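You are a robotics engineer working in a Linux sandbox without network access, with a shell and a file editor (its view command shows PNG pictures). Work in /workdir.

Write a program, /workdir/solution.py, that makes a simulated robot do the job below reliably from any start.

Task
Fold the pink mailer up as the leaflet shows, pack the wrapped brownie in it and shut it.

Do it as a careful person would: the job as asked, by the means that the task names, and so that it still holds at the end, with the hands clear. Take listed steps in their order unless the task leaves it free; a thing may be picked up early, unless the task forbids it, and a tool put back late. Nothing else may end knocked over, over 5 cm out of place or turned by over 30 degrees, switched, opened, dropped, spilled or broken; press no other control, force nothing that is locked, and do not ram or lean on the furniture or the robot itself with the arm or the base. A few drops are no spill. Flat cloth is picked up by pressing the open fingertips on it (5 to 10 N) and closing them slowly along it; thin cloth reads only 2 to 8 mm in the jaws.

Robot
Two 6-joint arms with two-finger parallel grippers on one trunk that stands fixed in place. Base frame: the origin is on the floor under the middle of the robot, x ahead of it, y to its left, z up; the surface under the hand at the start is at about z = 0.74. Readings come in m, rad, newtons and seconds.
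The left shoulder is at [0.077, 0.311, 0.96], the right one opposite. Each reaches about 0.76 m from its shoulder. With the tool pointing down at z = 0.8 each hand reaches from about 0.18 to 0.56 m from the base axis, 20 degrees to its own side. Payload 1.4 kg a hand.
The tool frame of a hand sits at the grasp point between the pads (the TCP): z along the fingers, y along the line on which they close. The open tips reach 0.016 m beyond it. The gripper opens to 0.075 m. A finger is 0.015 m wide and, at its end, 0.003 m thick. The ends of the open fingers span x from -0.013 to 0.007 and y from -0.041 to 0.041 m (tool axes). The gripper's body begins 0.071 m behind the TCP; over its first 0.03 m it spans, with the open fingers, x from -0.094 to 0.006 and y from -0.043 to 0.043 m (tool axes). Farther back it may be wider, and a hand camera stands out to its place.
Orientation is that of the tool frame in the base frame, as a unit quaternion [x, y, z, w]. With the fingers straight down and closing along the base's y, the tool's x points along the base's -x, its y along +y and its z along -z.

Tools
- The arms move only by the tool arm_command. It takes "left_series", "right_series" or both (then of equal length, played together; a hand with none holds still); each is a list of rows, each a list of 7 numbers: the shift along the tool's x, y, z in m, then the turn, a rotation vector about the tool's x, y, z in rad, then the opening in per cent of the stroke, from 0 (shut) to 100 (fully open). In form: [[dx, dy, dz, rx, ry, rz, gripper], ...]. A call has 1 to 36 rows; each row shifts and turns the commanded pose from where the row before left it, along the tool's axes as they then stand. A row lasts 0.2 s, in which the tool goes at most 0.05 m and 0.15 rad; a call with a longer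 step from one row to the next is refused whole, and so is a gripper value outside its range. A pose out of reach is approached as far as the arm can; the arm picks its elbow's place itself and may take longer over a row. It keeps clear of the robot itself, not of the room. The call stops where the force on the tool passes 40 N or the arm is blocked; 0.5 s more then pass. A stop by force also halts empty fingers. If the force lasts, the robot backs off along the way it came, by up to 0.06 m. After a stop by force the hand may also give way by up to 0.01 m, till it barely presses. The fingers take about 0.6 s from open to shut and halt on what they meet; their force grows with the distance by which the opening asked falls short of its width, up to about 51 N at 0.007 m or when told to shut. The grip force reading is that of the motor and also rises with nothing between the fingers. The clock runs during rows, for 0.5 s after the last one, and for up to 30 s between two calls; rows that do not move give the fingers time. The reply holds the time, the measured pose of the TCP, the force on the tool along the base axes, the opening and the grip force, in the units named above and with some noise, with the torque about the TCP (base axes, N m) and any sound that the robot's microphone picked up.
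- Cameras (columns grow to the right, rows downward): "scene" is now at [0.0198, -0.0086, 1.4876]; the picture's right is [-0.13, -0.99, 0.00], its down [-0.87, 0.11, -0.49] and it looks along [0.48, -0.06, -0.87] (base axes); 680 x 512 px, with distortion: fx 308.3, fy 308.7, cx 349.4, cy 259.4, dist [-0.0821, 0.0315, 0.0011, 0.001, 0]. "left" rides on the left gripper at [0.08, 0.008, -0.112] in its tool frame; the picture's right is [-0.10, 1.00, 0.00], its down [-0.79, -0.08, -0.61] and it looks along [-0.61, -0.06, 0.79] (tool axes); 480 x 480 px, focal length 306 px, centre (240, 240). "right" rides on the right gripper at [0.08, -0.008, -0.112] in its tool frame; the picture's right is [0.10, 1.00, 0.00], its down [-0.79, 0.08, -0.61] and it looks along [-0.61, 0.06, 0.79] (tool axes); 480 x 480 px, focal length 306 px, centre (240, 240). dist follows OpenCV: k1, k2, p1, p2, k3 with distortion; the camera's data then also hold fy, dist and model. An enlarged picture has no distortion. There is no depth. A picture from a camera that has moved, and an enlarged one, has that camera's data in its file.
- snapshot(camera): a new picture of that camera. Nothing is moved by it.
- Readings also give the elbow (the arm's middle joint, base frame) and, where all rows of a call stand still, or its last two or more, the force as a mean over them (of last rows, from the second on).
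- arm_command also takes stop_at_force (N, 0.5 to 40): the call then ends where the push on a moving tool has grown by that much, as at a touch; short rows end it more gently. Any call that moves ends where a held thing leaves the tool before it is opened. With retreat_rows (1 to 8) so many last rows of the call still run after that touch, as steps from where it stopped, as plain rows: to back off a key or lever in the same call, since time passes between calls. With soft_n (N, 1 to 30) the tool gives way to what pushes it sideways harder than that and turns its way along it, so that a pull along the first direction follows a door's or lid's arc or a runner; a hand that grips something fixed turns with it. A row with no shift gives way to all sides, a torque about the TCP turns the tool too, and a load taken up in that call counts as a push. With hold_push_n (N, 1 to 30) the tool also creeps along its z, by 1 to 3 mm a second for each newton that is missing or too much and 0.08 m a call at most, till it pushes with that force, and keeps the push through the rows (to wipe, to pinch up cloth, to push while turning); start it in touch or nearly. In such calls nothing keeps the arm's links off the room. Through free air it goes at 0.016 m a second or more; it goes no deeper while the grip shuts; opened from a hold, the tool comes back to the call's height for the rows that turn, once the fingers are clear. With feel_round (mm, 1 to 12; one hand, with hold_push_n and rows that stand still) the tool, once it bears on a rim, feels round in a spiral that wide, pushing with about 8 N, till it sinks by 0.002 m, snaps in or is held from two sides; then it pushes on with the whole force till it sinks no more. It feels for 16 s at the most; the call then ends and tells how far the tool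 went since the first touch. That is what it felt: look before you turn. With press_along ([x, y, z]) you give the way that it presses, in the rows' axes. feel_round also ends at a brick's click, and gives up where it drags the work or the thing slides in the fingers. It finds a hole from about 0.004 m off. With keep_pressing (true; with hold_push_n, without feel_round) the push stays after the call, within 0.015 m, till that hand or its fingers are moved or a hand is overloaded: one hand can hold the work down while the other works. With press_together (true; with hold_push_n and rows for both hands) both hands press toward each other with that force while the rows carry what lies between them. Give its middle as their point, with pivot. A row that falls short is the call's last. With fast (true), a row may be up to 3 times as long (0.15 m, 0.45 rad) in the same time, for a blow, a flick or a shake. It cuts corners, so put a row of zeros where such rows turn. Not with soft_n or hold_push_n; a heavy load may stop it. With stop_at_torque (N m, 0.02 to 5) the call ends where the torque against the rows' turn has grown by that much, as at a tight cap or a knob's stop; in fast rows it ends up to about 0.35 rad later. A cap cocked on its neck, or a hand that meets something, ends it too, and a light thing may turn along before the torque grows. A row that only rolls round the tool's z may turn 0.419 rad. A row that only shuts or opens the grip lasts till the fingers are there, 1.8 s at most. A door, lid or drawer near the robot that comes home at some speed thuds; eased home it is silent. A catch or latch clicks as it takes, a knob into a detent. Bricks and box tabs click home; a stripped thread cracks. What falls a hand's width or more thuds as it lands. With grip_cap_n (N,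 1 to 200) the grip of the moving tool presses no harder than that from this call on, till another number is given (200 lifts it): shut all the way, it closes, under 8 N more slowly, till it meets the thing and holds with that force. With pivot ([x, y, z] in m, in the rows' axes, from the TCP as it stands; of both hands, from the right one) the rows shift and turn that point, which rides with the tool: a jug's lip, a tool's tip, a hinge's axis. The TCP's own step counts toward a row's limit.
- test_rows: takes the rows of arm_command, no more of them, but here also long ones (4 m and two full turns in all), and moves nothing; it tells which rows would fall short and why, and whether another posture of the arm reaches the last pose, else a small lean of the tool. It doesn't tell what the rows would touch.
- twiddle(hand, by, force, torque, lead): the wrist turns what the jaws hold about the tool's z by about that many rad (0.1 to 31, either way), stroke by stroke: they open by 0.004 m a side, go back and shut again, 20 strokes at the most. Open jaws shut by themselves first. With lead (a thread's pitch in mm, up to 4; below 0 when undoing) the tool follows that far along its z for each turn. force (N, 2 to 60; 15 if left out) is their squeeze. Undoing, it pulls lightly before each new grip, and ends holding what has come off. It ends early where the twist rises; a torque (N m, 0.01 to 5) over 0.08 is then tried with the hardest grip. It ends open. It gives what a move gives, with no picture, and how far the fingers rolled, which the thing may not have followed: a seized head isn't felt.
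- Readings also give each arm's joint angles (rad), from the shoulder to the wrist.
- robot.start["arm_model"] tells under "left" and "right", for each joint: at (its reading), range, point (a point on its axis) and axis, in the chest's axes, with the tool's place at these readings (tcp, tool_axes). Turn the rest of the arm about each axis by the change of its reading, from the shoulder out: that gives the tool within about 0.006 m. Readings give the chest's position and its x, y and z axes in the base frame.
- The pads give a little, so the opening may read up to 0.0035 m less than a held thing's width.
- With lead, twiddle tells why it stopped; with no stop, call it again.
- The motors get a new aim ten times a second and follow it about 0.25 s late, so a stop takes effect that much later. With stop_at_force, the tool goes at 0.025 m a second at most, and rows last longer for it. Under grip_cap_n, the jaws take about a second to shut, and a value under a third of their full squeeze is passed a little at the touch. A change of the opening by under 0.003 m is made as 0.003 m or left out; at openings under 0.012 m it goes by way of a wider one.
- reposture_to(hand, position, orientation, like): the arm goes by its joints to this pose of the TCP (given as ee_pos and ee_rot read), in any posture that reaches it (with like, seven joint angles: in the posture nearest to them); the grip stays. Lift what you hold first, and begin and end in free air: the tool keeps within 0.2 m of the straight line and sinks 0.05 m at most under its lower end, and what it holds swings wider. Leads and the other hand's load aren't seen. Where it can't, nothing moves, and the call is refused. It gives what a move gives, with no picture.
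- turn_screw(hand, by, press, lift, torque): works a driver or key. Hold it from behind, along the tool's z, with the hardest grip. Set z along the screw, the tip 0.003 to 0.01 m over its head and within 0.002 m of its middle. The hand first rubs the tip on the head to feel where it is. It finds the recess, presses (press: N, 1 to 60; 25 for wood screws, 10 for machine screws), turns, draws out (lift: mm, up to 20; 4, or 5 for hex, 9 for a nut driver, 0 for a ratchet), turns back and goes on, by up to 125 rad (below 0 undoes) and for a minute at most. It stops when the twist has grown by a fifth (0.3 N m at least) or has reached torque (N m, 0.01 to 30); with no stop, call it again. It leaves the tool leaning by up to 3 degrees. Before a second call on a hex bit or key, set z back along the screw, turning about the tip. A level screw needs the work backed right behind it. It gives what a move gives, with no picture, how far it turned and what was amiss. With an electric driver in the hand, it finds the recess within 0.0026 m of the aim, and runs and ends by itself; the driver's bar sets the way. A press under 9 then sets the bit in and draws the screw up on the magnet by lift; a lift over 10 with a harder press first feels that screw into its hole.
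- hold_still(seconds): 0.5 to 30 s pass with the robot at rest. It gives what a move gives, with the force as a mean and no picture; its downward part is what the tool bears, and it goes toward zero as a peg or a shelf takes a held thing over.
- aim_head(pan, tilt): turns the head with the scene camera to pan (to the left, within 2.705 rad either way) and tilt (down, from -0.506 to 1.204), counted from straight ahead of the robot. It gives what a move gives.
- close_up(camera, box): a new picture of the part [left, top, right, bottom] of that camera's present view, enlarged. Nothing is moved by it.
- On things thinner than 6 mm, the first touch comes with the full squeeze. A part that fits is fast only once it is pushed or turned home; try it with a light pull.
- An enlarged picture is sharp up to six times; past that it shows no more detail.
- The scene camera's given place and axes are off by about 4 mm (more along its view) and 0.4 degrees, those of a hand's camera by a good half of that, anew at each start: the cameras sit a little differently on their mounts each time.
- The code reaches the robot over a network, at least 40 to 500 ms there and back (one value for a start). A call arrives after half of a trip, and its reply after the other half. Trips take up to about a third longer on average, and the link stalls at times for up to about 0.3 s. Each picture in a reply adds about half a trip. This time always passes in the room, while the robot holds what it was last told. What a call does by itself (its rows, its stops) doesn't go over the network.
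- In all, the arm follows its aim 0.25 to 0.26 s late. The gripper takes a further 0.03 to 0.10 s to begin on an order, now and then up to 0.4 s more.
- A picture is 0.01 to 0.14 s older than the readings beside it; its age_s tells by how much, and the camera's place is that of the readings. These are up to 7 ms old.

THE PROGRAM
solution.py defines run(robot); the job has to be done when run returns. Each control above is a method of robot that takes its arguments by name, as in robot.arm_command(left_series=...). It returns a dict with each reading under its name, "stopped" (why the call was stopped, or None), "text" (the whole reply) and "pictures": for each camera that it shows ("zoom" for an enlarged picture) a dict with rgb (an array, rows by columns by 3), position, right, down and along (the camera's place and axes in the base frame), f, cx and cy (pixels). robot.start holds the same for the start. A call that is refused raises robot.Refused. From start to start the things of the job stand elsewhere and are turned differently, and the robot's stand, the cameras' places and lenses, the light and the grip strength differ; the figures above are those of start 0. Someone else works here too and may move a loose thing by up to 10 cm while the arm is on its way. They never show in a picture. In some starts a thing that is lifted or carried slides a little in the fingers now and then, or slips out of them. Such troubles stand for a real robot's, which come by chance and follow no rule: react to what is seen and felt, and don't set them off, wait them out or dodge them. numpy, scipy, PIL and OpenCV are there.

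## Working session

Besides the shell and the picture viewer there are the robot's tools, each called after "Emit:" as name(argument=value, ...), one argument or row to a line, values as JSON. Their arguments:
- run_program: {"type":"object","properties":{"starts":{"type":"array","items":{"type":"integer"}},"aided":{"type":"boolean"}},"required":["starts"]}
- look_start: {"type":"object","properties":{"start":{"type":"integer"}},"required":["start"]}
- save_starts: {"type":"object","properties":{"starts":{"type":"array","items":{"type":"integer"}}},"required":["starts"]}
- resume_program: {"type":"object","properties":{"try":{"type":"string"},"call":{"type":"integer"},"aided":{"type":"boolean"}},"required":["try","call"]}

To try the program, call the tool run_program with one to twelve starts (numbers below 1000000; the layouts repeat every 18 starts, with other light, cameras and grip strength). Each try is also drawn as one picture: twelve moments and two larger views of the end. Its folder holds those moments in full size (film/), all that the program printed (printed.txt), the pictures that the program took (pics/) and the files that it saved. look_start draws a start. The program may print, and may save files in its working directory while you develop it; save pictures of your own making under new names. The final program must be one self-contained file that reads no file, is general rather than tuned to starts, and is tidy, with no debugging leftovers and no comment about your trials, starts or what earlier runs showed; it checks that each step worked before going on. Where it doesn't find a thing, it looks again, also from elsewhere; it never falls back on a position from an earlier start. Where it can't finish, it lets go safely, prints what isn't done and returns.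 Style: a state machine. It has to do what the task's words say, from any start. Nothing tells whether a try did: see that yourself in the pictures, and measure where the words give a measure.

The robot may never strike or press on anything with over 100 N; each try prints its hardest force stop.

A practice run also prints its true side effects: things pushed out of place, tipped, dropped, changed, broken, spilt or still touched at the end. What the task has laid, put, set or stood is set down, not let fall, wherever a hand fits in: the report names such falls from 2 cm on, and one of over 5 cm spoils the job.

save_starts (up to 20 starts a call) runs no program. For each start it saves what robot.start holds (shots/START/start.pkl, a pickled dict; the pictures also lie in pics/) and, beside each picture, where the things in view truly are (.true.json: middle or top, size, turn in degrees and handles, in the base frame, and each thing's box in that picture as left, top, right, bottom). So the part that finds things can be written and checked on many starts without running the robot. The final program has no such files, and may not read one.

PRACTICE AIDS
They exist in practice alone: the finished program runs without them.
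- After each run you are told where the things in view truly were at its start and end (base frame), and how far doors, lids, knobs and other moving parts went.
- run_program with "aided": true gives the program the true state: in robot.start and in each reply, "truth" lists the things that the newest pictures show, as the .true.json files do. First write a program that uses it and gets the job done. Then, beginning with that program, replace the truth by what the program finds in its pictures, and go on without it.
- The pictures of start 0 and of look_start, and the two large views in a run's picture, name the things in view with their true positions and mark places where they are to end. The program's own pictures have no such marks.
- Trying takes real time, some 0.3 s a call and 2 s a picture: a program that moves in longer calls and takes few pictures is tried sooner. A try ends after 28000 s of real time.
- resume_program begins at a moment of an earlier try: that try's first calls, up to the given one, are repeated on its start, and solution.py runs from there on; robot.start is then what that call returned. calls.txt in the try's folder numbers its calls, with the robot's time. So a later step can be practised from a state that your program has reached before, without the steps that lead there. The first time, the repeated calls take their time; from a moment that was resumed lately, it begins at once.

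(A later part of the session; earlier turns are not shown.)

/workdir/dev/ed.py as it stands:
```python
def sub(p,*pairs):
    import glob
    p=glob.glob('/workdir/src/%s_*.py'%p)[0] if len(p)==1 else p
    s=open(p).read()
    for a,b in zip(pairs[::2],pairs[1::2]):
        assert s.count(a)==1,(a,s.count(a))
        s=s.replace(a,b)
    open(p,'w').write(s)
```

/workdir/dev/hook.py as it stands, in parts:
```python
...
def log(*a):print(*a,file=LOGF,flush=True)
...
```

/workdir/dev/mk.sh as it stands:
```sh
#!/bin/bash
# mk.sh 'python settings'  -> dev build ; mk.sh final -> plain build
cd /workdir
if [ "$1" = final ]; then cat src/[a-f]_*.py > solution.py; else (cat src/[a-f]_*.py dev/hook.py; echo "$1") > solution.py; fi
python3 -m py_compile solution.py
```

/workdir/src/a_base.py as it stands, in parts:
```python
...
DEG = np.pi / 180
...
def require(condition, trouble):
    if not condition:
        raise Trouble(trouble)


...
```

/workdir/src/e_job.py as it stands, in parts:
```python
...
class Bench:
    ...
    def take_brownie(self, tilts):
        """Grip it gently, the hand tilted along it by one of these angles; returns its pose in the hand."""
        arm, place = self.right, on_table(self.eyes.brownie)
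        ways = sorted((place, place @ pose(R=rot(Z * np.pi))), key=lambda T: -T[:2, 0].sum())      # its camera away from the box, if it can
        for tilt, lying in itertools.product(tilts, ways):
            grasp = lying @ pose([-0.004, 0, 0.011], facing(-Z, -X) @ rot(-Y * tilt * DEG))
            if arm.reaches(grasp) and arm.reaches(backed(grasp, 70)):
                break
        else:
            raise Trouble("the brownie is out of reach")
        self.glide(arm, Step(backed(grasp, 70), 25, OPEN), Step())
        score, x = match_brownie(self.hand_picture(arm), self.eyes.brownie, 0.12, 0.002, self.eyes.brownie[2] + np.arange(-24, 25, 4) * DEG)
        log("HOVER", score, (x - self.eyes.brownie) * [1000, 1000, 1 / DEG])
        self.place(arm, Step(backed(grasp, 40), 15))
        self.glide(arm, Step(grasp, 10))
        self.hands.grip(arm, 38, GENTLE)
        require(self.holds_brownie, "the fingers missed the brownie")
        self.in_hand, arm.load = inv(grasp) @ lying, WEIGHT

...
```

```bash
cd /workdir && cat src/c_see.py src/d_mailer.py
```

```text
# ---------------------------------------------------------------- pictures

TABLE_Z = 0.74
# The part of a hand camera's picture that its own open gripper hides.
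GRIPPER = [(0, 290), (145, 175), (175, 175), (170, 325), (298, 335), (298, 175), (335, 175), (480, 300), (480, 480), (0, 480)]


class Picture:
    """A picture with its camera's lens and pose, and what its colours tell."""

    def __init__(self, data, gripper=False):
        self.rgb = np.ascontiguousarray(data["rgb"])
        axes = Rotation.from_matrix(np.c_[data["right"], data["down"], data["along"]]).as_matrix()
        self.pose = pose(data["position"], axes)
        self.f = np.array([data["f"], data.get("fy", data["f"])])
        self.centre = np.array([data["cx"], data["cy"]]) - 0.5
        self.dist = np.array(data["dist"]) if "dist" in data else None

        log = np.log(cv2.GaussianBlur(self.rgb.astype(np.float32), (0, 0), 0.8) + 12)
        level, red, blue = log.mean(2), log[..., 0] - log[..., 1], log[..., 2] - log[..., 1]
        grey = (red < 0.14) & (level >= np.percentile(level, 85) - 0.5)
        if grey.sum() > 500:
            red, blue = red - np.median(red[grey]), blue - np.median(blue[grey])
        self.level = level - np.median(level[grey] if grey.sum() > 500 else level)
        self.red, self.blue = red, blue
        self.card = np.clip(red / 0.27, 0, 1) * np.clip((blue + 0.1) / 0.06, 0, 1)
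        self.brown = np.clip(red / 0.2, 0, 1) * np.clip((-blue - 0.03) / 0.08, 0, 1)
        self.rosy = np.exp(level) * (np.exp(red) - 1) * np.clip((blue + 0.16) / 0.06, 0, 1)
        dark = ((self.level < -0.42) & (self.card < 0.5)).astype(np.uint8)
        self.free = 1 - cv2.dilate(cv2.erode(dark, np.ones((7, 7))), np.ones((13, 13)))   # not hidden by an arm
        if gripper:
            self.free = cv2.fillPoly(np.ones_like(dark), [np.array(GRIPPER)], 0)
            self.level *= self.free

    def pixels(self, d):
        """Where points given in the camera's axes fall."""
        xy = d[..., :2] / np.maximum(d[..., 2:], 1e-3)
        if self.dist is not None:
            k1, k2, p1, p2, k3 = self.dist
            x, y = xy[..., 0], xy[..., 1]
            r = np.minimum(x * x + y * y, 3)
            g = 1 + r * (k1 + r * (k2 + r * k3))
            xy = np.stack([x * g + 2 * p1 * x * y + p2 * (r + 2 * x * x),
                           y * g + p1 * (r + 2 * y * y) + 2 * p2 * x * y], -1)
        return xy * self.f + self.centre

    def project(self, points):
        return self.pixels(apply(inv(self.pose), points))

    def rays(self, pixels):
        """Directions, in the camera's axes, of the pixels of a picture without distortion."""
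        return np.c_[(pixels - self.centre) / self.f, np.ones(len(pixels))].astype(np.float32)


class Plan:
    """A square of a level plane as a picture shows it from above: columns along x, rows along y."""

    def __init__(self, picture, middle, half, scale, z=TABLE_Z):
        self.eye, self.scale, self.z = picture.pose[:3, 3], scale, z
        self.corner = np.asarray(middle, float)[:2] - half
        self.size = 2 * int(half / scale) + 1
        gx, gy = np.meshgrid(*(self.corner[:, None] + scale * np.arange(self.size)))
        self.source = picture.project(np.stack([gx, gy, np.full(gx.shape, z)], -1)).astype(np.float32)

    def show(self, image):
        return cv2.remap(image, self.source, None, cv2.INTER_LINEAR)

    def cells(self, points):
        """Where the camera sees these points on the plane."""
        d = points - self.eye
        return (self.eye[:2] + d[..., :2] * (self.z - self.eye[2]) / d[..., 2:] - self.corner) / self.scale

    def paint(self, shapes):
        """Mask of what these convex shapes, given by their corners in the room, cover."""
        image = np.zeros((self.size, self.size), np.float32)
        for corners in shapes:
            cv2.fillConvexPoly(image, cv2.convexHull(np.int32(self.cells(corners) * 16)), 1, shift=4)
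        return image

    def match(self, image, pattern, mask):
        """The best correlation of the image with the pattern within the mask, and the shift that gives it."""
        x, y, w, h = cv2.boundingRect(np.uint8(mask))
        weight, pattern = mask[y:y + h, x:x + w] / mask.sum(), pattern[y:y + h, x:x + w]
        pattern = pattern - (pattern * weight).sum()
        mean, square, cross = (cv2.matchTemplate(a, b, cv2.TM_CCORR) for a, b in ((image, weight), (image ** 2, weight), (image, pattern * weight)))
        _, value, _, at = cv2.minMaxLoc(cross / np.sqrt((square - mean ** 2 + 0.02) * (pattern ** 2 * weight).sum()))
        return value, (np.array(at) - (x, y)) * self.scale


def on_table(x):
    return pose([x[0], x[1], TABLE_Z], rot(Z * x[2]))


def finger_end(picture, near):
    """Pixel of the end of the dark finger that points up near the given pixel, or None."""
    x0, y0 = int(near[0]) - 22, int(near[1]) - 28
    level = picture.rgb[y0:y0 + 64, x0:x0 + 44].max(2).astype(np.float32)
    dark = np.percentile(level[-12:], 10)
    _, labels, stats, _ = cv2.connectedComponentsWithStats((level < dark + 30).astype(np.uint8))
    k = 1 + np.argmax(stats[1:, 4] * (stats[1:, 1] + stats[1:, 3] == len(level)))
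    top = stats[k, 1]
    col = int(np.nonzero(labels[top] == k)[0].mean())
    if not (5 <= top < 56 and 8 <= col <= 35):
        return None
    patch = level[top - 4:top + 5, col - 7:col + 8]
    behind = np.median(patch[:2])
    if patch[:2].std() > 8 or behind < dark + 70:
        return None
    cover = np.clip((behind - patch) / (behind - dark), 0, 1)
    cover[cover < 0.12] = 0
    middle = (cover[4:7] * np.arange(15)).sum() / cover[4:7].sum()
    return np.array([x0 + col - 7 + middle, y0 + top + 4.5 - cover[:, 5:10].sum(0).max()])


# -------------------------------------------------------------- the mailer
# Its frame: origin on the table under the middle of the floor, x to the right, y to the lid.

CARD = 0.003


def _panels():
    """name: (parent, point on the crease, axis that folds it up, outline), all in mm on the flat blank."""
    def whole(half):
        return half + [(-u, v) for u, v in half[::-1]]

    def flip(outline, su, sv):
        return [(su * u, sv * v) for u, v in outline][::su * sv]

    panels = {
        "floor": (None, (0, 0), X, whole([(85.2, -56.5), (88.3, -56.5), (88.3, 56.5), (85.2, 56.5)])),
        "front": ("floor", (0, -56.5), -X, whole([(3.7, -104.6), (7.4, -107.1), (10.4, -114.5), (85.2, -114.5), (85.2, -56.5)])),
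        "back": ("floor", (0, 56.5), X, whole([(85.2, 56.5), (85.2, 114.5), (77.2, 114.5)])),
        "lid": ("back", (0, 114.5), X, whole([(77.2, 114.5), (77.2, 116.5), (77.2, 217.3), (77.2, 223.8), (72.2, 223.8)])),
        "tuck": ("lid", (0, 223.8), X, whole([(72.2, 223.8), (72.2, 256), (70.7, 263.6), (66.4, 270.1), (60, 274.5), (52, 276)])),
    }
    ear = [(85.2, 59.6), (134, 59.6), (137.4, 63.2), (137.4, 96.4), (112.6, 110.4), (85.2, 112.5)]
    wing = [(77.2, 116.5), (84.6, 117.6), (92, 121.2), (98.6, 126.8), (112.6, 143), (126, 163.5), (126, 200.4), (77.2, 217.3)]
    outer = [(88.3, -56.5), (93, -57.8), (146.3, -57.8), (146.3, -53.6), (146.3, 53.6), (146.3, 57.8), (93, 57.8), (88.3, 56.5)]
    top = [(146.3, -53.6), (153, -53.4), (153, 53.4), (146.3, 53.6)]
    inner = [(153, -53.4), (209, -51.2), (209, -40), (212, -39), (212, -20), (209, -19),
             (209, 19), (212, 20), (212, 39), (209, 40), (209, 51.2), (153, 53.4)]
    for side, s in (("right", 1), ("left", -1)):
        panels[side + " front ear"] = ("front", (85.2 * s, 0), -Y * s, flip(ear, s, -1))
        panels[side + " back ear"] = ("back", (85.2 * s, 0), -Y * s, flip(ear, s, 1))
        panels[side + " wing"] = ("lid", (77 * s, 0), -Y * s, flip(wing, s, 1))
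        panels[side + " outer"] = ("floor", (88.3 * s, 0), -Y * s, flip(outer, s, 1))
        panels[side + " top"] = (side + " outer", (146.3 * s, 0), -Y * s, flip(top, s, 1))
        panels[side + " inner"] = (side + " top", (153 * s, 0), -Y * s, flip(inner, s, 1))
    return panels


PANELS = _panels()
NAMES = list(PANELS)
SLOTS = [[(a, c), (a, d), (b, d), (b, c)] for a, b in ((79.4, 83.8), (-83.8, -79.4)) for c, d in ((17.8, 41.6), (-41.6, -17.8))]


def fold(angles):
    """Each panel's move from the flat blank, in the mailer's frame, for {name: degrees}."""
    moves = {None: np.eye(4)}
    for name, (parent, (u, v), axis, _) in PANELS.items():
        moves[name] = moves[parent] @ turn_about(np.array([u * MM, v * MM, CARD / 2]), axis * angles.get(name, 0) * DEG)
    return moves


def panels_at(place, angles):
    """The moves of all panels as one array, for a mailer whose frame is at place."""
    moves = fold(angles)
    return place @ np.array([moves[name] for name in NAMES])


def outlines(place, angles):
    return [apply(T, np.c_[PANELS[name][3], np.full(len(PANELS[name][3]), 1.5)] * MM)
            for name, T in zip(NAMES, panels_at(place, angles))]


def _shapes():
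    """A map of each panel at 0.25 mm (0 none, 1 near a crease, 2 near a cut), and points along its rim."""
    def draw(outline, holes, corner, size):
        mask = np.zeros(size[::-1], np.uint8)
        for corners, value in [(outline, 1)] + [(hole, 0) for hole in holes]:
            cv2.fillPoly(mask, [np.int32((np.array(corners) - corner) * 64)], value, shift=4)
        return mask

    maps, rim = [], []
    for k, (name, (*_, outline)) in enumerate(PANELS.items()):
        holes = SLOTS if name == "floor" else []
        corner = np.min(outline, 0) - 2
        size = np.int32((np.max(outline, 0) + 2 - corner) * 4)
        joined = [n for n in NAMES if PANELS[n][0] == name or PANELS[name][0] == n]
        others = sum(draw(PANELS[n][3], [], corner, size) for n in joined)
        own = draw(outline, holes, corner, size)
        to_cut = cv2.distanceTransform(np.uint8(own + others > 0), cv2.DIST_L2, 3)
        to_rim = cv2.distanceTransform(own, cv2.DIST_L2, 3)
        maps.append((corner * MM, own * np.uint8(1 + (to_cut <= to_rim + 2))))
        for corners in map(np.array, [outline] + holes):
            for a, b in zip(corners, np.roll(corners, -1, 0)):
                count = int(np.linalg.norm(b - a) / 4)
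                rim += [[k, *(a + t * (b - a)) * MM, w, *unit(b - a), 0]
                        for t in (np.arange(count) + 0.5) / max(count, 1) for w in (0, CARD)]
    rim = np.array(rim)
    return maps, rim[:, 0].astype(int), rim[:, 1:4], rim[:, 4:]


MAPS, RIM_PANEL, RIM, RIM_WAY = _shapes()


def cast(panels, rays, which=range(len(NAMES)), behind=None):
    """Depth and colour (1 face, 0.25 cut edge, 0 none) that rays meet, for panels given in the camera's axes."""
    depth, colour = (np.full(len(rays), 9.0), np.zeros(len(rays))) if behind is None else map(np.copy, behind)
    for k in which:
        (corner, cells), T = MAPS[k], inv(panels[k]).astype(np.float32)
        eye, d = T[:3, 3], T[:3, :3] @ rays.T
        for n, w in enumerate(np.linspace(0, CARD, 3)[::-1 if eye[2] > 0 else 1]):
            t = np.float32(w - eye[2]) / (d[2] + 1e-9)
            col, row = (eye[:2, None] + t * d[:2] - corner[:, None]) * 4000 + 0.5
            near = np.nonzero((t > 0) & (t < depth) & (col >= 0) & (row >= 0) & (col < cells.shape[1]) & (row < cells.shape[0]))[0]
            kind = cells[row[near].astype(int), col[near].astype(int)]
            hit, kind = near[kind > 0], kind[kind > 0]
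            depth[hit], colour[hit] = t[hit], np.where((kind == 2) & (n > 0), 0.25, 1)
    return depth, colour


def fit_edges(picture, layout, x, spread, reach, skip=()):
    """Fit x so that the card's edges fall on the picture's; layout(x) gives the panels in the camera's axes.

    Returns x, the count of edge points that were met, and the count of those in view.
    """
    start, x, prior = np.array(x, float), np.array(x, float), np.asarray(spread, float) ** -2.0

    def project(panels, k, points):
        return picture.pixels(np.einsum("nij,nj->ni", panels[k, :3, :3], points) + panels[k, :3, 3])

    for far in reach:
        panels = layout(x)
        at = project(panels, RIM_PANEL, RIM)
        along = project(panels, RIM_PANEL, RIM + 1e-4 * RIM_WAY) - at
        across = along[:, ::-1] * [1, -1] / (np.linalg.norm(along, axis=1)[:, None] + 1e-12)
        fall = cast(panels, picture.rays(at - 1.2 * across))[1] - cast(panels, picture.rays(at + 1.2 * across))[1]
        inside = ((at > 4) & (at < np.array(picture.card.shape[::-1]) - 5)).all(1)
        use = np.nonzero((np.abs(fall) > 0.5) & inside & ~np.isin(RIM_PANEL, skip))[0]
        if len(use) < 20:
            return x, 0, len(use)
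        at, out = at[use], across[use] * np.sign(fall[use])[:, None]
        t = np.arange(-far - 2, far + 2.1, 0.5)
        line = (at[:, None] + t[:, None] * out[:, None]).astype(np.float32)
        profile = cv2.remap(picture.card if far > 5 else picture.rosy, line, None, cv2.INTER_LINEAR, borderMode=cv2.BORDER_REPLICATE)
        if far <= 5:
            profile /= profile.max(1, keepdims=True).clip(10)
        free = cv2.remap(picture.free, line, None, cv2.INTER_NEAREST)[:, 2:-2]
        drop = (profile[:, :-4] - profile[:, 4:]) * free
        k = np.clip((drop * np.exp(-0.5 * (t[2:-2] / far) ** 2)).argmax(1), 1, drop.shape[1] - 2)
        a, b, c = (drop[np.arange(len(use)), k + j] for j in (-1, 0, 1))
        offset = t[k + 2] + 0.5 * np.clip(0.5 * (a - c) / np.minimum(a - 2 * b + c, -1e-6), -1, 1)
        in_view = free[:, free.shape[1] // 2] > 0
        seen = in_view & (b > 0.16)
        J = np.stack([((project(layout(x + e), RIM_PANEL[use], RIM[use]) - at) * out).sum(1) / 1e-5 for e in 1e-5 * np.eye(len(x))], 1)
        step = np.zeros(len(x))
        for n in range(8):
            w = seen / (1 + ((offset - J @ step) * (1 + 0.5 * n) / (far + 3)) ** 2) ** 2 / far
            step = np.linalg.solve((J.T * w) @ J + np.diag(prior), (J.T * w) @ offset + prior * (start - x))
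        x += step
    return x, int((seen & (np.abs(offset - J @ step) < 1.6)).sum()), int(in_view.sum())


def carried(name):
    """Numbers of a panel and of all that hang on it."""
    return [NAMES.index(name)] + [k for n in NAMES if PANELS[n][0] == name for k in carried(n)]


class Mailer:
    """Where the mailer lies (x, y, turn) and how far each crease is folded (degrees)."""

    def __init__(self, x, angles=None):
        self.x = np.array(x, float)
        self.angles = {**dict.fromkeys(NAMES[1:], 0.0), **(angles or {})}
        self.met, self.wrong = 0, 1                   # shares of its edges that a picture bore out, and of its area that it did not

    @property
    def frame(self):
        return on_table(self.x)

    @property
    def corners(self):
        return np.concatenate(outlines(self.frame, self.angles))

    def __getitem__(self, name):
        return self.angles[name]

    def search(self, picture, turns):
        """Find it anywhere on the table, at one of these turns."""
        plan = Plan(picture, (0.42, 0.05), 0.75, 0.005)
        card, best = plan.show(picture.card), (-1, None)
        for turn in turns:
            inside = plan.paint(outlines(on_table([*self.x[:2], turn]), self.angles))
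            value, shift = plan.match(card, inside, cv2.dilate(inside, np.ones((9, 9))))
            if value > best[0]:
                best = value, np.r_[self.x[:2] + shift, turn]
        self.x = best[1]

    def fit(self, picture, unknown, reach):
        """Fit it to an enlarged picture; the creases named in unknown may stand at any angle."""
        camera = inv(picture.pose)
        rows, cols = np.nonzero(picture.free[::3, ::3])
        rays, card = picture.rays(np.c_[cols, rows] * 3.0), picture.card[rows * 3, cols * 3]

        def refine(names, reach, skip=()):
            def layout(x):
                return panels_at(camera @ on_table(x), {**self.angles, **dict(zip(names, x[3:]))})

            x, met, in_view = fit_edges(picture, layout, np.r_[self.x, [self[n] for n in names]],
                                        [0.02, 0.02, 0.1] + [3] * len(names), reach, skip)
            self.x, self.met = x[:3], met / max(in_view, 60)
            self.angles.update(zip(names, x[3:]))

        unsure = [k for name in unknown for k in carried(name)]
        refine([], reach, unsure)
        for name in unknown:
            moving = carried(name)
            still = cast(panels_at(camera @ self.frame, self.angles), rays, set(range(len(NAMES))) - set(moving))
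            tries = np.arange(-30 if "ear" in name else -6 if "wing" in name else 0, 121, 2.5 if len(moving) < 4 else 1.5)
            wrong = [((cast(panels_at(camera @ self.frame, {**self.angles, name: t}), rays, moving, still)[1] - card) ** 2).sum()
                     for t in tries]
            self.angles[name] = float(tries[np.argmin(wrong + 0.2 * np.abs(tries - self[name]))])
        refine([n for n in self.angles if n in unknown or abs(self[n]) > 0.5 or n == "lid"], (8, 5, 3, 3))
        colour = cast(panels_at(camera @ self.frame, self.angles), rays)[1]
        self.wrong = (np.abs(colour - card) > 0.8).sum() / max((colour == 1).sum(), 1)

    def locate_camera(self, picture, shift, turn, reach):
        """The pose from which a picture of the flat blank was truly taken, or None."""
        def camera(x):
            return pose(picture.pose[:3, 3] + x[:3], rot(x[3:]) @ picture.pose[:3, :3])

        panels = panels_at(self.frame, self.angles)
        x, met, in_view = fit_edges(picture, lambda x: inv(camera(x)) @ panels, np.zeros(6), [shift] * 3 + [turn] * 3, reach)
        return camera(x) if met > max(60, 0.7 * in_view) else None


# --------------------------------------------------- the brownie, the table

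BROWNIE = np.array([0.105, 0.052, 0.028])
BAND = 0.042


def block(place, length, width, height):
    """Corners of a block that stands at place."""
    return apply(place, list(itertools.product((-length / 2, length / 2), (-width / 2, width / 2), (0, height))))


def match_brownie(picture, middle, half, scale, turns):
    """Score and place (x, y, turn) of the best match, near middle, for two dark brown ends about a pale band."""
    length, width, height = BROWNIE
    plan = Plan(picture, middle, half, scale, TABLE_Z + height)
    image, best = plan.show(np.clip(picture.level, -0.7, 0.6) - 0.3 * picture.brown), (-1, None)
    for turn in turns:
        place = on_table([*middle[:2], turn])
        body = plan.paint([block(place, *BROWNIE)])
        top, band = (plan.paint([block(place @ pose(Z * height), n, width, 0)]) for n in (length, BAND))
        mask = cv2.dilate(body, np.ones((2 * int(0.008 / scale) + 1,) * 2)) - body * (1 - top)
        value, shift = plan.match(image, 1.5 * band - top, mask)
        if value > best[0]:
            best = value, np.r_[middle[:2] + shift, turn]
    return best


class Table:
    """How far each spot of the table is from its edges and from the other things on it."""

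    def __init__(self, picture, own):
        """own: the shapes of the job's things, which do not count."""
        self.plan = Plan(picture, (0.45, 0), 0.6, 0.003)
        level = self.plan.show(picture.level)
        detail = cv2.GaussianBlur(level, (0, 0), 0.8) - cv2.GaussianBlur(level, (0, 0), 2)      # soft shadows have none
        own = cv2.dilate(self.plan.paint(own), np.ones((7, 7))) > 0
        edges = cv2.morphologyEx(np.uint8(np.abs(detail) > 0.018), cv2.MORPH_CLOSE, np.ones((3, 3))) * ~own
        _, labels, stats, _ = cv2.connectedComponentsWithStats(edges)
        _, labels = cv2.connectedComponents(np.uint8((edges == 0) | (stats[labels, 4] < 150)), connectivity=4)
        self.clear = labels == np.bincount(labels[own]).argmax()

    def room(self, without=()):
        """A function that tells how near points come to anything, these further shapes included."""
        clear = self.clear & (self.plan.paint(without) == 0)
        distance = cv2.distanceTransform(np.uint8(clear), cv2.DIST_L2, 5) * self.plan.scale

        def nearest(points):
            cols, rows = np.clip((points[:, :2] - self.plan.corner) / self.plan.scale + 0.5, 0, self.plan.size - 1).astype(int).T
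            return distance[rows, cols].min()
        return nearest


class Eyes:
    """The scene camera, and what it has shown of the mailer, the brownie and the table."""

    def __init__(self, robot):
        self.robot = robot
        self.fix = np.eye(4)                          # from the camera's given pose to its true one
        self.mailer = Mailer((0.4, 0, 0))
        self.pan = self.view = self.zoom = self.brownie = self.table = None

    def picture(self, reply, name):
        picture = Picture(reply["pictures"][name])
        picture.pose = self.fix @ picture.pose
        return picture

    def face(self, pan=0.0):
        """Take a plain picture with the head turned so."""
        if pan != self.pan:
            self.robot.aim_head(pan=pan, tilt=1.12)
        self.pan, self.view = pan, self.picture(self.robot.snapshot(camera="scene"), "scene")

    def close_up(self, points, margin):
        """An enlarged picture of these points, with so many of the plain picture's pixels around them."""
        at, size = self.view.project(points), np.array(self.view.card.shape[::-1])
        half = size * min(0.5, ((np.ptp(at, axis=0) / 2 + margin) / size).max())
        middle = np.clip((at.min(0) + at.max(0)) / 2, half, size - half)
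        return self.picture(self.robot.close_up(camera="scene", box=np.r_[middle - half, middle + half].tolist()), "zoom")

    def fit_mailer(self, guess, unknown):
        self.zoom, fits = self.close_up(guess.corners, 14), []
        for reach in ((6,), (24, 16, 10)):
            fits.append(Mailer(guess.x, guess.angles))
            fits[-1].fit(self.zoom, unknown, reach)
            if fits[-1].met > 0.72:
                break
        return max(fits, key=lambda fit: fit.met)

    def find_mailer(self):
        """Look for the flat blank all over the table; tells whether it was found."""
        self.mailer.search(self.view, np.arange(-180, 180, 4) * DEG)
        self.mailer = self.fit_mailer(self.mailer, [])
        return self.mailer.met > 0.5

    def measure(self, *guesses):
        """See where the mailer is, and how the creases of the best of these guesses stand; returns how far it has moved."""
        before, guesses = self.mailer, guesses or [{}]
        fits = [self.fit_mailer(Mailer(before.x, {**before.angles, **guess}), list(guess)) for guess in guesses]
        if max(fit.met for fit in fits) < 0.5:
            self.face()
            for guess in guesses:
                moved = Mailer(before.x, {**before.angles, **guess})
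                moved.search(self.view, before.x[2] + np.arange(-40, 41, 4) * DEG)
                fits.append(self.fit_mailer(moved, list(guess)))
        found = max(fits, key=lambda fit: fit.met - fit.wrong)
        require(found.met > 0.4, "the mailer cannot be made out")
        self.mailer = found
        return np.linalg.norm((found.x - before.x) * [1, 1, 0.1])

    def brownie_near(self, x, half=0.1):
        """Look closely for the brownie near x; tells whether it is there."""
        picture = self.close_up(block(on_table(x), *[2 * half] * 2, 0), 0)
        _, x = match_brownie(picture, x, half, 0.002, np.arange(0, 180, 6) * DEG)
        score, x = match_brownie(picture, x, 0.09, 0.001, x[2] + np.arange(-4.5, 5, 1.5) * DEG)
        if score > 0.6:
            self.brownie = x
        return score > 0.6

    def find_brownie(self):
        """Look for it all over the table; tells whether it was found."""
        for _ in range(4):
            _, x = match_brownie(self.view, np.array([0.45, -0.05]), 0.5, 0.004, np.arange(0, 180, 10) * DEG)
            if self.brownie_near(x):
                return True
            cv2.circle(self.view.level, np.int32(self.view.project(np.r_[x[:2], TABLE_Z])).tolist(), 25, 0, -1)
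        return False

    def true_up(self):
        """Correct the camera's distance and tilt by the flat blank, whose size is known."""
        true = self.mailer.locate_camera(self.zoom, 0.005, 0.005, (5, 3, 3))
        if true is not None:
            self.fix = true @ inv(self.zoom.pose) @ self.fix

    def map_table(self):
        self.face()
        self.table = Table(self.view, outlines(self.mailer.frame, self.mailer.angles) + [block(on_table(self.brownie), *BROWNIE)])
```

```bash
cd /workdir && python3 - <<'E'
exec(open('dev/ed.py').read())
sub('e','''        log("HOVER", score, (x - self.eyes.brownie) * [1000, 1000, 1 / DEG])
''','''        require(score > 0.45 and (np.abs(x - self.eyes.brownie) < [0.012, 0.012, 13 * DEG]).all(), "the brownie is not where it was")
''')
E
cat >> dev/hook.py <<'E'
_mb=match_brownie
def match_brownie(picture,middle,half,*a):
    r=_mb(picture,middle,half,*a)
    if half==0.12:log('HOVER',r[0],(r[1]-middle)*[1000,1000,1/DEG])
    return r
E
dev/mk.sh 'MAXSET=3'; cat dev/lg.sh
```

```text
#!/bin/bash
# lg.sh run [from-call] [to-call]
awk -v a=${2:-0} -v b=${3:-99999} '{n=($1==">>")?$2:($1=="==")?$4:$1} n+0>0{c=n+0} c>=a&&c<=b&&!/calibrate:/' /workdir/runs/$1*/log.txt | sed -E 's/^([0-9]+) [^ ]*\/([a-z_]+:[0-9]+) /\1 \2 /' | cut -c1-${W:-200}
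```

Emit:
run_program(
  starts=[2,6,7],
  aided=true,
)

```text
start 2: the program ran to its end; ended at 1088 s after 411 calls; force stops 0; side effects: none; picture: runs/082_start2/film.png
truly, at the start (base frame, m): pink mailer middle [0.346, -0.044, 0.741], turned -30.0 degrees; wrapped brownie middle [0.451, -0.24, 0.754], turned 140.0 degrees; pink mailer inside top [0.348, -0.04, 0.743], turned -30.0 degrees; pink mailer left back ear middle [0.293, 0.084, 0.741], turned to 0.0 degrees (shut 90.0, open 0.0); pink mailer left outer wall middle [0.244, 0.015, 0.741], turned to -0.0 degrees (shut 90.0, open 0.0); pink mailer left wall top middle [0.216, 0.032, 0.741], turned to -0.0 degrees (shut 90.0, open 0.0); pink mailer right front ear middle [0.398, -0.172, 0.741], turned to -0.0 degrees (shut 90.0, open 0.0); pink mailer left inner wall middle [0.189, 0.048, 0.741], turned to 0.0 degrees (shut 90.0, open 0.0); pink mailer front wall middle [0.303, -0.117, 0.741], turned to 0.0 degrees (shut 90.0, open 0.0); pink mailer left lid wing middle [0.347, 0.153, 0.741], turned to 0.0 degrees (shut 90.0, open 0.0); pink mailer back wall middle [0.389, 0.03, 0.741], turned to -0.0 degrees (shut 90.0, open 0.0); pink mailer left front ear middle [0.208, -0.061, 0.741], turned to -0.0 degrees (shut 90.0, open 0.0); pink mailer right outer wall middle [0.447, -0.103, 0.741], turned to -0.0 degrees (shut 90.0, open 0.0); pink mailer right wall top middle [0.475, -0.119, 0.741], turned to 0.0 degrees (shut 90.0, open 0.0); pink mailer lid middle [0.431, 0.103, 0.741], turned to -0.0 degrees (shut 90.0, open 0.0); pink mailer right inner wall middle [0.503, -0.135, 0.741], turned to 0.0 degrees (shut 90.0, open 0.0)
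truly, at the end (base frame, m): pink mailer middle [0.408, -0.009, 0.741], turned -86.0 degrees; wrapped brownie middle [0.42, -0.007, 0.757], turned 88.0 degrees; pink mailer inside top [0.412, -0.009, 0.743], turned -86.0 degrees; pink mailer right wall top middle [0.414, -0.094, 0.8], turned to 80.5 degrees (shut 90.0, open 0.0); pink mailer right front ear middle [0.381, -0.097, 0.77], turned to 89.5 degrees (shut 90.0, open 0.0); pink mailer left wall top middle [0.401, 0.076, 0.8], turned to 78.6 degrees (shut 90.0, open 0.0); pink mailer right outer wall middle [0.414, -0.098, 0.771], turned to 89.6 degrees (shut 90.0, open 0.0); pink mailer right inner wall middle [0.414, -0.091, 0.772], turned to 98.7 degrees (shut 90.0, open 0.0); pink mailer left front ear middle [0.369, 0.073, 0.77], turned to 89.5 degrees (shut 90.0, open 0.0); pink mailer right lid wing middle [0.413, -0.081, 0.776], turned to 103.0 degrees (shut 90.0, open 0.0); pink mailer left outer wall middle [0.401, 0.079, 0.771], turned to 89.6 degrees (shut 90.0, open 0.0); pink mailer left inner wall middle [0.402, 0.072, 0.772], turned to 100.5 degrees (shut 90.0, open 0.0); pink mailer right back ear middle [0.445, -0.092, 0.769], turned to 89.5 degrees (shut 90.0, open 0.0); pink mailer left lid wing middle [0.403, 0.063, 0.776], turned to 103.1 degrees (shut 90.0, open 0.0); pink mailer left back ear middle [0.432, 0.078, 0.769], turned to 89.5 degrees (shut 90.0, open 0.0); pink mailer front wall middle [0.35, -0.014, 0.77], turned to 88.2 degrees (shut 90.0, open 0.0)
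truly, parts that move: pink mailer left back ear turns from 90 (shut) to 0 (open) degrees: 0 at the start, -45.7 to 163.8 on the way, 89.5 at the end; pink mailer left outer wall turns from 90 (shut) to 0 (open) degrees: -0 at the start, -0.1 to 90.4 on the way, 89.6 at the end; pink mailer left wall top turns from 90 (shut) to 0 (open) degrees: -0 at the start, -0 to 99.4 on the way, 78.6 at the end; pink mailer right front ear turns from 90 (shut) to 0 (open) degrees: -0 at the start, -0 to 171.9 on the way, 89.5 at the end; pink mailer left inner wall turns from 90 (shut) to 0 (open) degrees: 0 at the start, -0.1 to 110.7 on the way, 100.5 at the end; pink mailer front wall turns from 90 (shut) to 0 (open) degrees: 0 at the start, 0 to 90.3 on the way, 88.2 at the end; pink mailer left lid wing turns from 90 (shut) to 0 (open) degrees: 0 at the start, -10.1 to 172 on the way, 103.1 at the end; pink mailer back wall turns from 90 (shut) to 0 (open) degrees: -0 at the start, -0.1 to 153.7 on the way, 90.9 at the end
fold_left_side: the tabs did not click
The brownie is packed and the mailer is shut.
find_thin@0 clear_bro@8 clear_bro@22 square_up@44 lift_wing@105 lift_lid@119 raise_bac@131 bend_fron@144 raise_fro@180 fold_left@192 fold_righ@213 set_back@225 fold_righ@237 flatten_w@265 fold_left@272 recover@314 pack@326 fold_wing@351 shut_lid@373 check_shu@408 411

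start 6: the program ran to its end; ended at 1069 s after 402 calls; force stops 0; side effects: none; picture: runs/082_start6/film.png
truly, at the start (base frame, m): pink mailer middle [0.421, 0.089, 0.741], turned -58.0 degrees; wrapped brownie middle [0.394, -0.152, 0.754], turned 127.0 degrees; pink mailer inside top [0.425, 0.091, 0.743], turned -58.0 degrees; pink mailer right front ear middle [0.407, -0.048, 0.741], turned to -0.0 degrees (shut 90.0, open 0.0); pink mailer front wall middle [0.349, 0.044, 0.741], turned to 0.0 degrees (shut 90.0, open 0.0); pink mailer left front ear middle [0.292, 0.138, 0.741], turned to -0.0 degrees (shut 90.0, open 0.0); pink mailer left wall top middle [0.342, 0.217, 0.741], turned to 0.0 degrees (shut 90.0, open 0.0); pink mailer left inner wall middle [0.325, 0.244, 0.741], turned to 0.0 degrees (shut 90.0, open 0.0); pink mailer left outer wall middle [0.359, 0.189, 0.741], turned to -0.0 degrees (shut 90.0, open 0.0); pink mailer right outer wall middle [0.483, -0.011, 0.741], turned to -0.0 degrees (shut 90.0, open 0.0); pink mailer right wall top middle [0.5, -0.038, 0.741], turned to 0.0 degrees (shut 90.0, open 0.0); pink mailer right inner wall middle [0.517, -0.065, 0.741], turned to 0.0 degrees (shut 90.0, open 0.0); pink mailer left back ear middle [0.435, 0.227, 0.741], turned to 0.0 degrees (shut 90.0, open 0.0); pink mailer back wall middle [0.494, 0.134, 0.741], turned to -0.0 degrees (shut 90.0, open 0.0); pink mailer right back ear middle [0.551, 0.04, 0.741], turned to 0.0 degrees (shut 90.0, open 0.0); pink mailer left lid wing middle [0.514, 0.263, 0.741], turned to 0.0 degrees (shut 90.0, open 0.0)
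truly, at the end (base frame, m): pink mailer middle [0.365, -0.121, 0.741], turned -163.0 degrees; wrapped brownie middle [0.372, -0.148, 0.757], turned 17.0 degrees; pink mailer inside top [0.366, -0.124, 0.743], turned -163.0 degrees; pink mailer right lid wing middle [0.301, -0.158, 0.844], turned to 103.1 degrees (shut 90.0, open 0.0); pink mailer lid middle [0.375, -0.156, 0.851], turned to 20.7 degrees (shut 90.0, open 0.0); pink mailer right wall top middle [0.283, -0.145, 0.8], turned to 83.5 degrees (shut 90.0, open 0.0); pink mailer right back ear middle [0.292, -0.175, 0.769], turned to 89.5 degrees (shut 90.0, open 0.0); pink mailer tuck flap middle [0.362, -0.113, 0.903], turned to 65.8 degrees (shut 90.0, open 0.0); pink mailer right outer wall middle [0.28, -0.146, 0.771], turned to 89.6 degrees (shut 90.0, open 0.0); pink mailer right inner wall middle [0.287, -0.144, 0.772], turned to 95.8 degrees (shut 90.0, open 0.0); pink mailer back wall middle [0.381, -0.175, 0.771], turned to 90.1 degrees (shut 90.0, open 0.0); pink mailer right front ear middle [0.274, -0.115, 0.769], turned to 89.5 degrees (shut 90.0, open 0.0); pink mailer front wall middle [0.348, -0.066, 0.77], turned to 89.7 degrees (shut 90.0, open 0.0); pink mailer left wall top middle [0.446, -0.096, 0.8], turned to 81.8 degrees (shut 90.0, open 0.0); pink mailer left back ear middle [0.455, -0.126, 0.769], turned to 89.5 degrees (shut 90.0, open 0.0); pink mailer left inner wall middle [0.443, -0.097, 0.772], turned to 97.4 degrees (shut 90.0, open 0.0)
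truly, parts that move: pink mailer right front ear turns from 90 (shut) to 0 (open) degrees: -0 at the start, -0 to 172 on the way, 89.5 at the end; pink mailer front wall turns from 90 (shut) to 0 (open) degrees: 0 at the start, 0 to 89.9 on the way, 89.7 at the end; pink mailer left front ear turns from 90 (shut) to 0 (open) degrees: -0 at the start, -0 to 172 on the way, 89.5 at the end; pink mailer left wall top turns from 90 (shut) to 0 (open) degrees: 0 at the start, 0 to 99.3 on the way, 81.8 at the end; pink mailer left inner wall turns from 90 (shut) to 0 (open) degrees: 0 at the start, -0.1 to 107 on the way, 97.4 at the end; pink mailer left outer wall turns from 90 (shut) to 0 (open) degrees: -0 at the start, -0.3 to 90.4 on the way, 89.6 at the end; pink mailer right outer wall turns from 90 (shut) to 0 (open) degrees: -0 at the start, -0.1 to 90.5 on the way, 89.6 at the end; pink mailer right wall top turns from 90 (shut) to 0 (open) degrees: 0 at the start, 0 to 99.3 on the way, 83.5 at the end
check_shut: the mailer cannot be made out
recover: the mailer cannot be made out
recover: the mailer cannot be made out
find_thin@0 clear_bro@8 clear_bro@20 square_up@42 lift_wing@98 lift_lid@112 raise_bac@127 bend_fron@140 raise_fro@168 fold_left@177 fold_righ@198 set_back@210 fold_righ@229 flatten_w@252 fold_left@259 pack@291 fold_wing@316 shut_lid@338 check_shu@378 recover@384 recover@393 recover@402 402

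start 7: the program ran to its end; ended at 910 s after 321 calls; force stops 0; side effects: mailer right side is still touched; mailer right inner is still touched; mailer left side is still touched; mailer left inner is still touched; picture: runs/082_start7/film.png
truly, at the start (base frame, m): pink mailer middle [0.411, 0.009, 0.741], turned -97.0 degrees; wrapped brownie middle [0.539, -0.218, 0.754], turned -10.0 degrees; pink mailer inside top [0.414, 0.008, 0.743], turned -97.0 degrees; pink mailer left front ear middle [0.341, 0.128, 0.741], turned to -0.0 degrees (shut 90.0, open 0.0); pink mailer front wall middle [0.326, 0.02, 0.741], turned to 0.0 degrees (shut 90.0, open 0.0); pink mailer left outer wall middle [0.425, 0.125, 0.741], turned to -0.0 degrees (shut 90.0, open 0.0); pink mailer left wall top middle [0.43, 0.157, 0.741], turned to 0.0 degrees (shut 90.0, open 0.0); pink mailer left inner wall middle [0.434, 0.189, 0.741], turned to 0.0 degrees (shut 90.0, open 0.0); pink mailer left back ear middle [0.508, 0.107, 0.741], turned to 0.0 degrees (shut 90.0, open 0.0); pink mailer right front ear middle [0.313, -0.089, 0.741], turned to -0.0 degrees (shut 90.0, open 0.0); pink mailer back wall middle [0.495, -0.002, 0.741], turned to -0.0 degrees (shut 90.0, open 0.0); pink mailer right outer wall middle [0.396, -0.108, 0.741], turned to -0.0 degrees (shut 90.0, open 0.0); pink mailer right wall top middle [0.391, -0.14, 0.741], turned to 0.0 degrees (shut 90.0, open 0.0); pink mailer left lid wing middle [0.592, 0.085, 0.741], turned to 0.0 degrees (shut 90.0, open 0.0); pink mailer right back ear middle [0.48, -0.111, 0.741], turned to 0.0 degrees (shut 90.0, open 0.0); pink mailer lid middle [0.579, -0.013, 0.741], turned to -0.0 degrees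 (shut 90.0, open 0.0)
truly, at the end (base frame, m): pink mailer middle [0.403, -0.009, 0.742], turned -93.0 degrees; wrapped brownie middle [0.539, -0.218, 0.754], turned -10.0 degrees; pink mailer inside top [0.407, -0.009, 0.743], turned -93.0 degrees; pink mailer right inner wall middle [0.399, -0.09, 0.772], turned to 98.1 degrees (shut 90.0, open 0.0); pink mailer right outer wall middle [0.398, -0.097, 0.771], turned to 89.6 degrees (shut 90.0, open 0.0); pink mailer left inner wall middle [0.406, 0.061, 0.789], turned to 128.8 degrees (shut 90.0, open 0.0); pink mailer left front ear middle [0.376, 0.078, 0.769], turned to 89.3 degrees (shut 90.0, open 0.0); pink mailer right wall top middle [0.399, -0.094, 0.8], turned to 82.3 degrees (shut 90.0, open 0.0); pink mailer right front ear middle [0.368, -0.092, 0.769], turned to 89.5 degrees (shut 90.0, open 0.0); pink mailer left outer wall middle [0.407, 0.082, 0.771], turned to 85.6 degrees (shut 90.0, open 0.0); pink mailer left wall top middle [0.407, 0.084, 0.803], turned to 1.9 degrees (shut 90.0, open 0.0); pink mailer right back ear middle [0.43, -0.095, 0.769], turned to 89.5 degrees (shut 90.0, open 0.0); pink mailer left back ear middle [0.438, 0.075, 0.769], turned to 89.3 degrees (shut 90.0, open 0.0); pink mailer front wall middle [0.347, -0.006, 0.77], turned to 91.2 degrees (shut 90.0, open 0.0); pink mailer right lid wing middle [0.453, -0.109, 0.856], turned to 1.1 degrees (shut 90.0, open 0.0); pink mailer back wall middle [0.459, -0.011, 0.771], turned to 90.7 degrees (shut 90.0, open 0.0)
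truly, parts that move: pink mailer left front ear turns from 90 (shut) to 0 (open) degrees: -0 at the start, -1 to 172 on the way, 89.3 at the end; pink mailer front wall turns from 90 (shut) to 0 (open) degrees: 0 at the start, 0 to 91.4 on the way, 91.2 at the end; pink mailer left outer wall turns from 90 (shut) to 0 (open) degrees: -0 at the start, -0.1 to 90.5 on the way, 85.6 at the end; pink mailer left wall top turns from 90 (shut) to 0 (open) degrees: 0 at the start, -9.7 to 99.4 on the way, 1.9 at the end; pink mailer left inner wall turns from 90 (shut) to 0 (open) degrees: 0 at the start, -0.1 to 138.9 on the way, 128.8 at the end; pink mailer left back ear turns from 90 (shut) to 0 (open) degrees: 0 at the start, -45.8 to 167.8 on the way, 89.3 at the end; pink mailer right front ear turns from 90 (shut) to 0 (open) degrees: -0 at the start, -0 to 172 on the way, 89.5 at the end; pink mailer back wall turns from 90 (shut) to 0 (open) degrees: -0 at the start, -0 to 153.8 on the way, 90.7 at the end
fold_left_side: the tabs did not click
fold_left_side: the side wall does not roll over
fold_left_side: the side wall is not between the fingers
find_thin@0 clear_bro@8 square_up@10 lift_wing@61 lift_lid@75 raise_bac@90 bend_fron@103 raise_fro@139 fold_left@151 fold_righ@172 set_back@184 fold_righ@196 flatten_w@224 fold_left@231 recover@272 flatten_w@284 fold_left@291 recover@295 flatten_w@307 fold_left@313 recover@321 321
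```

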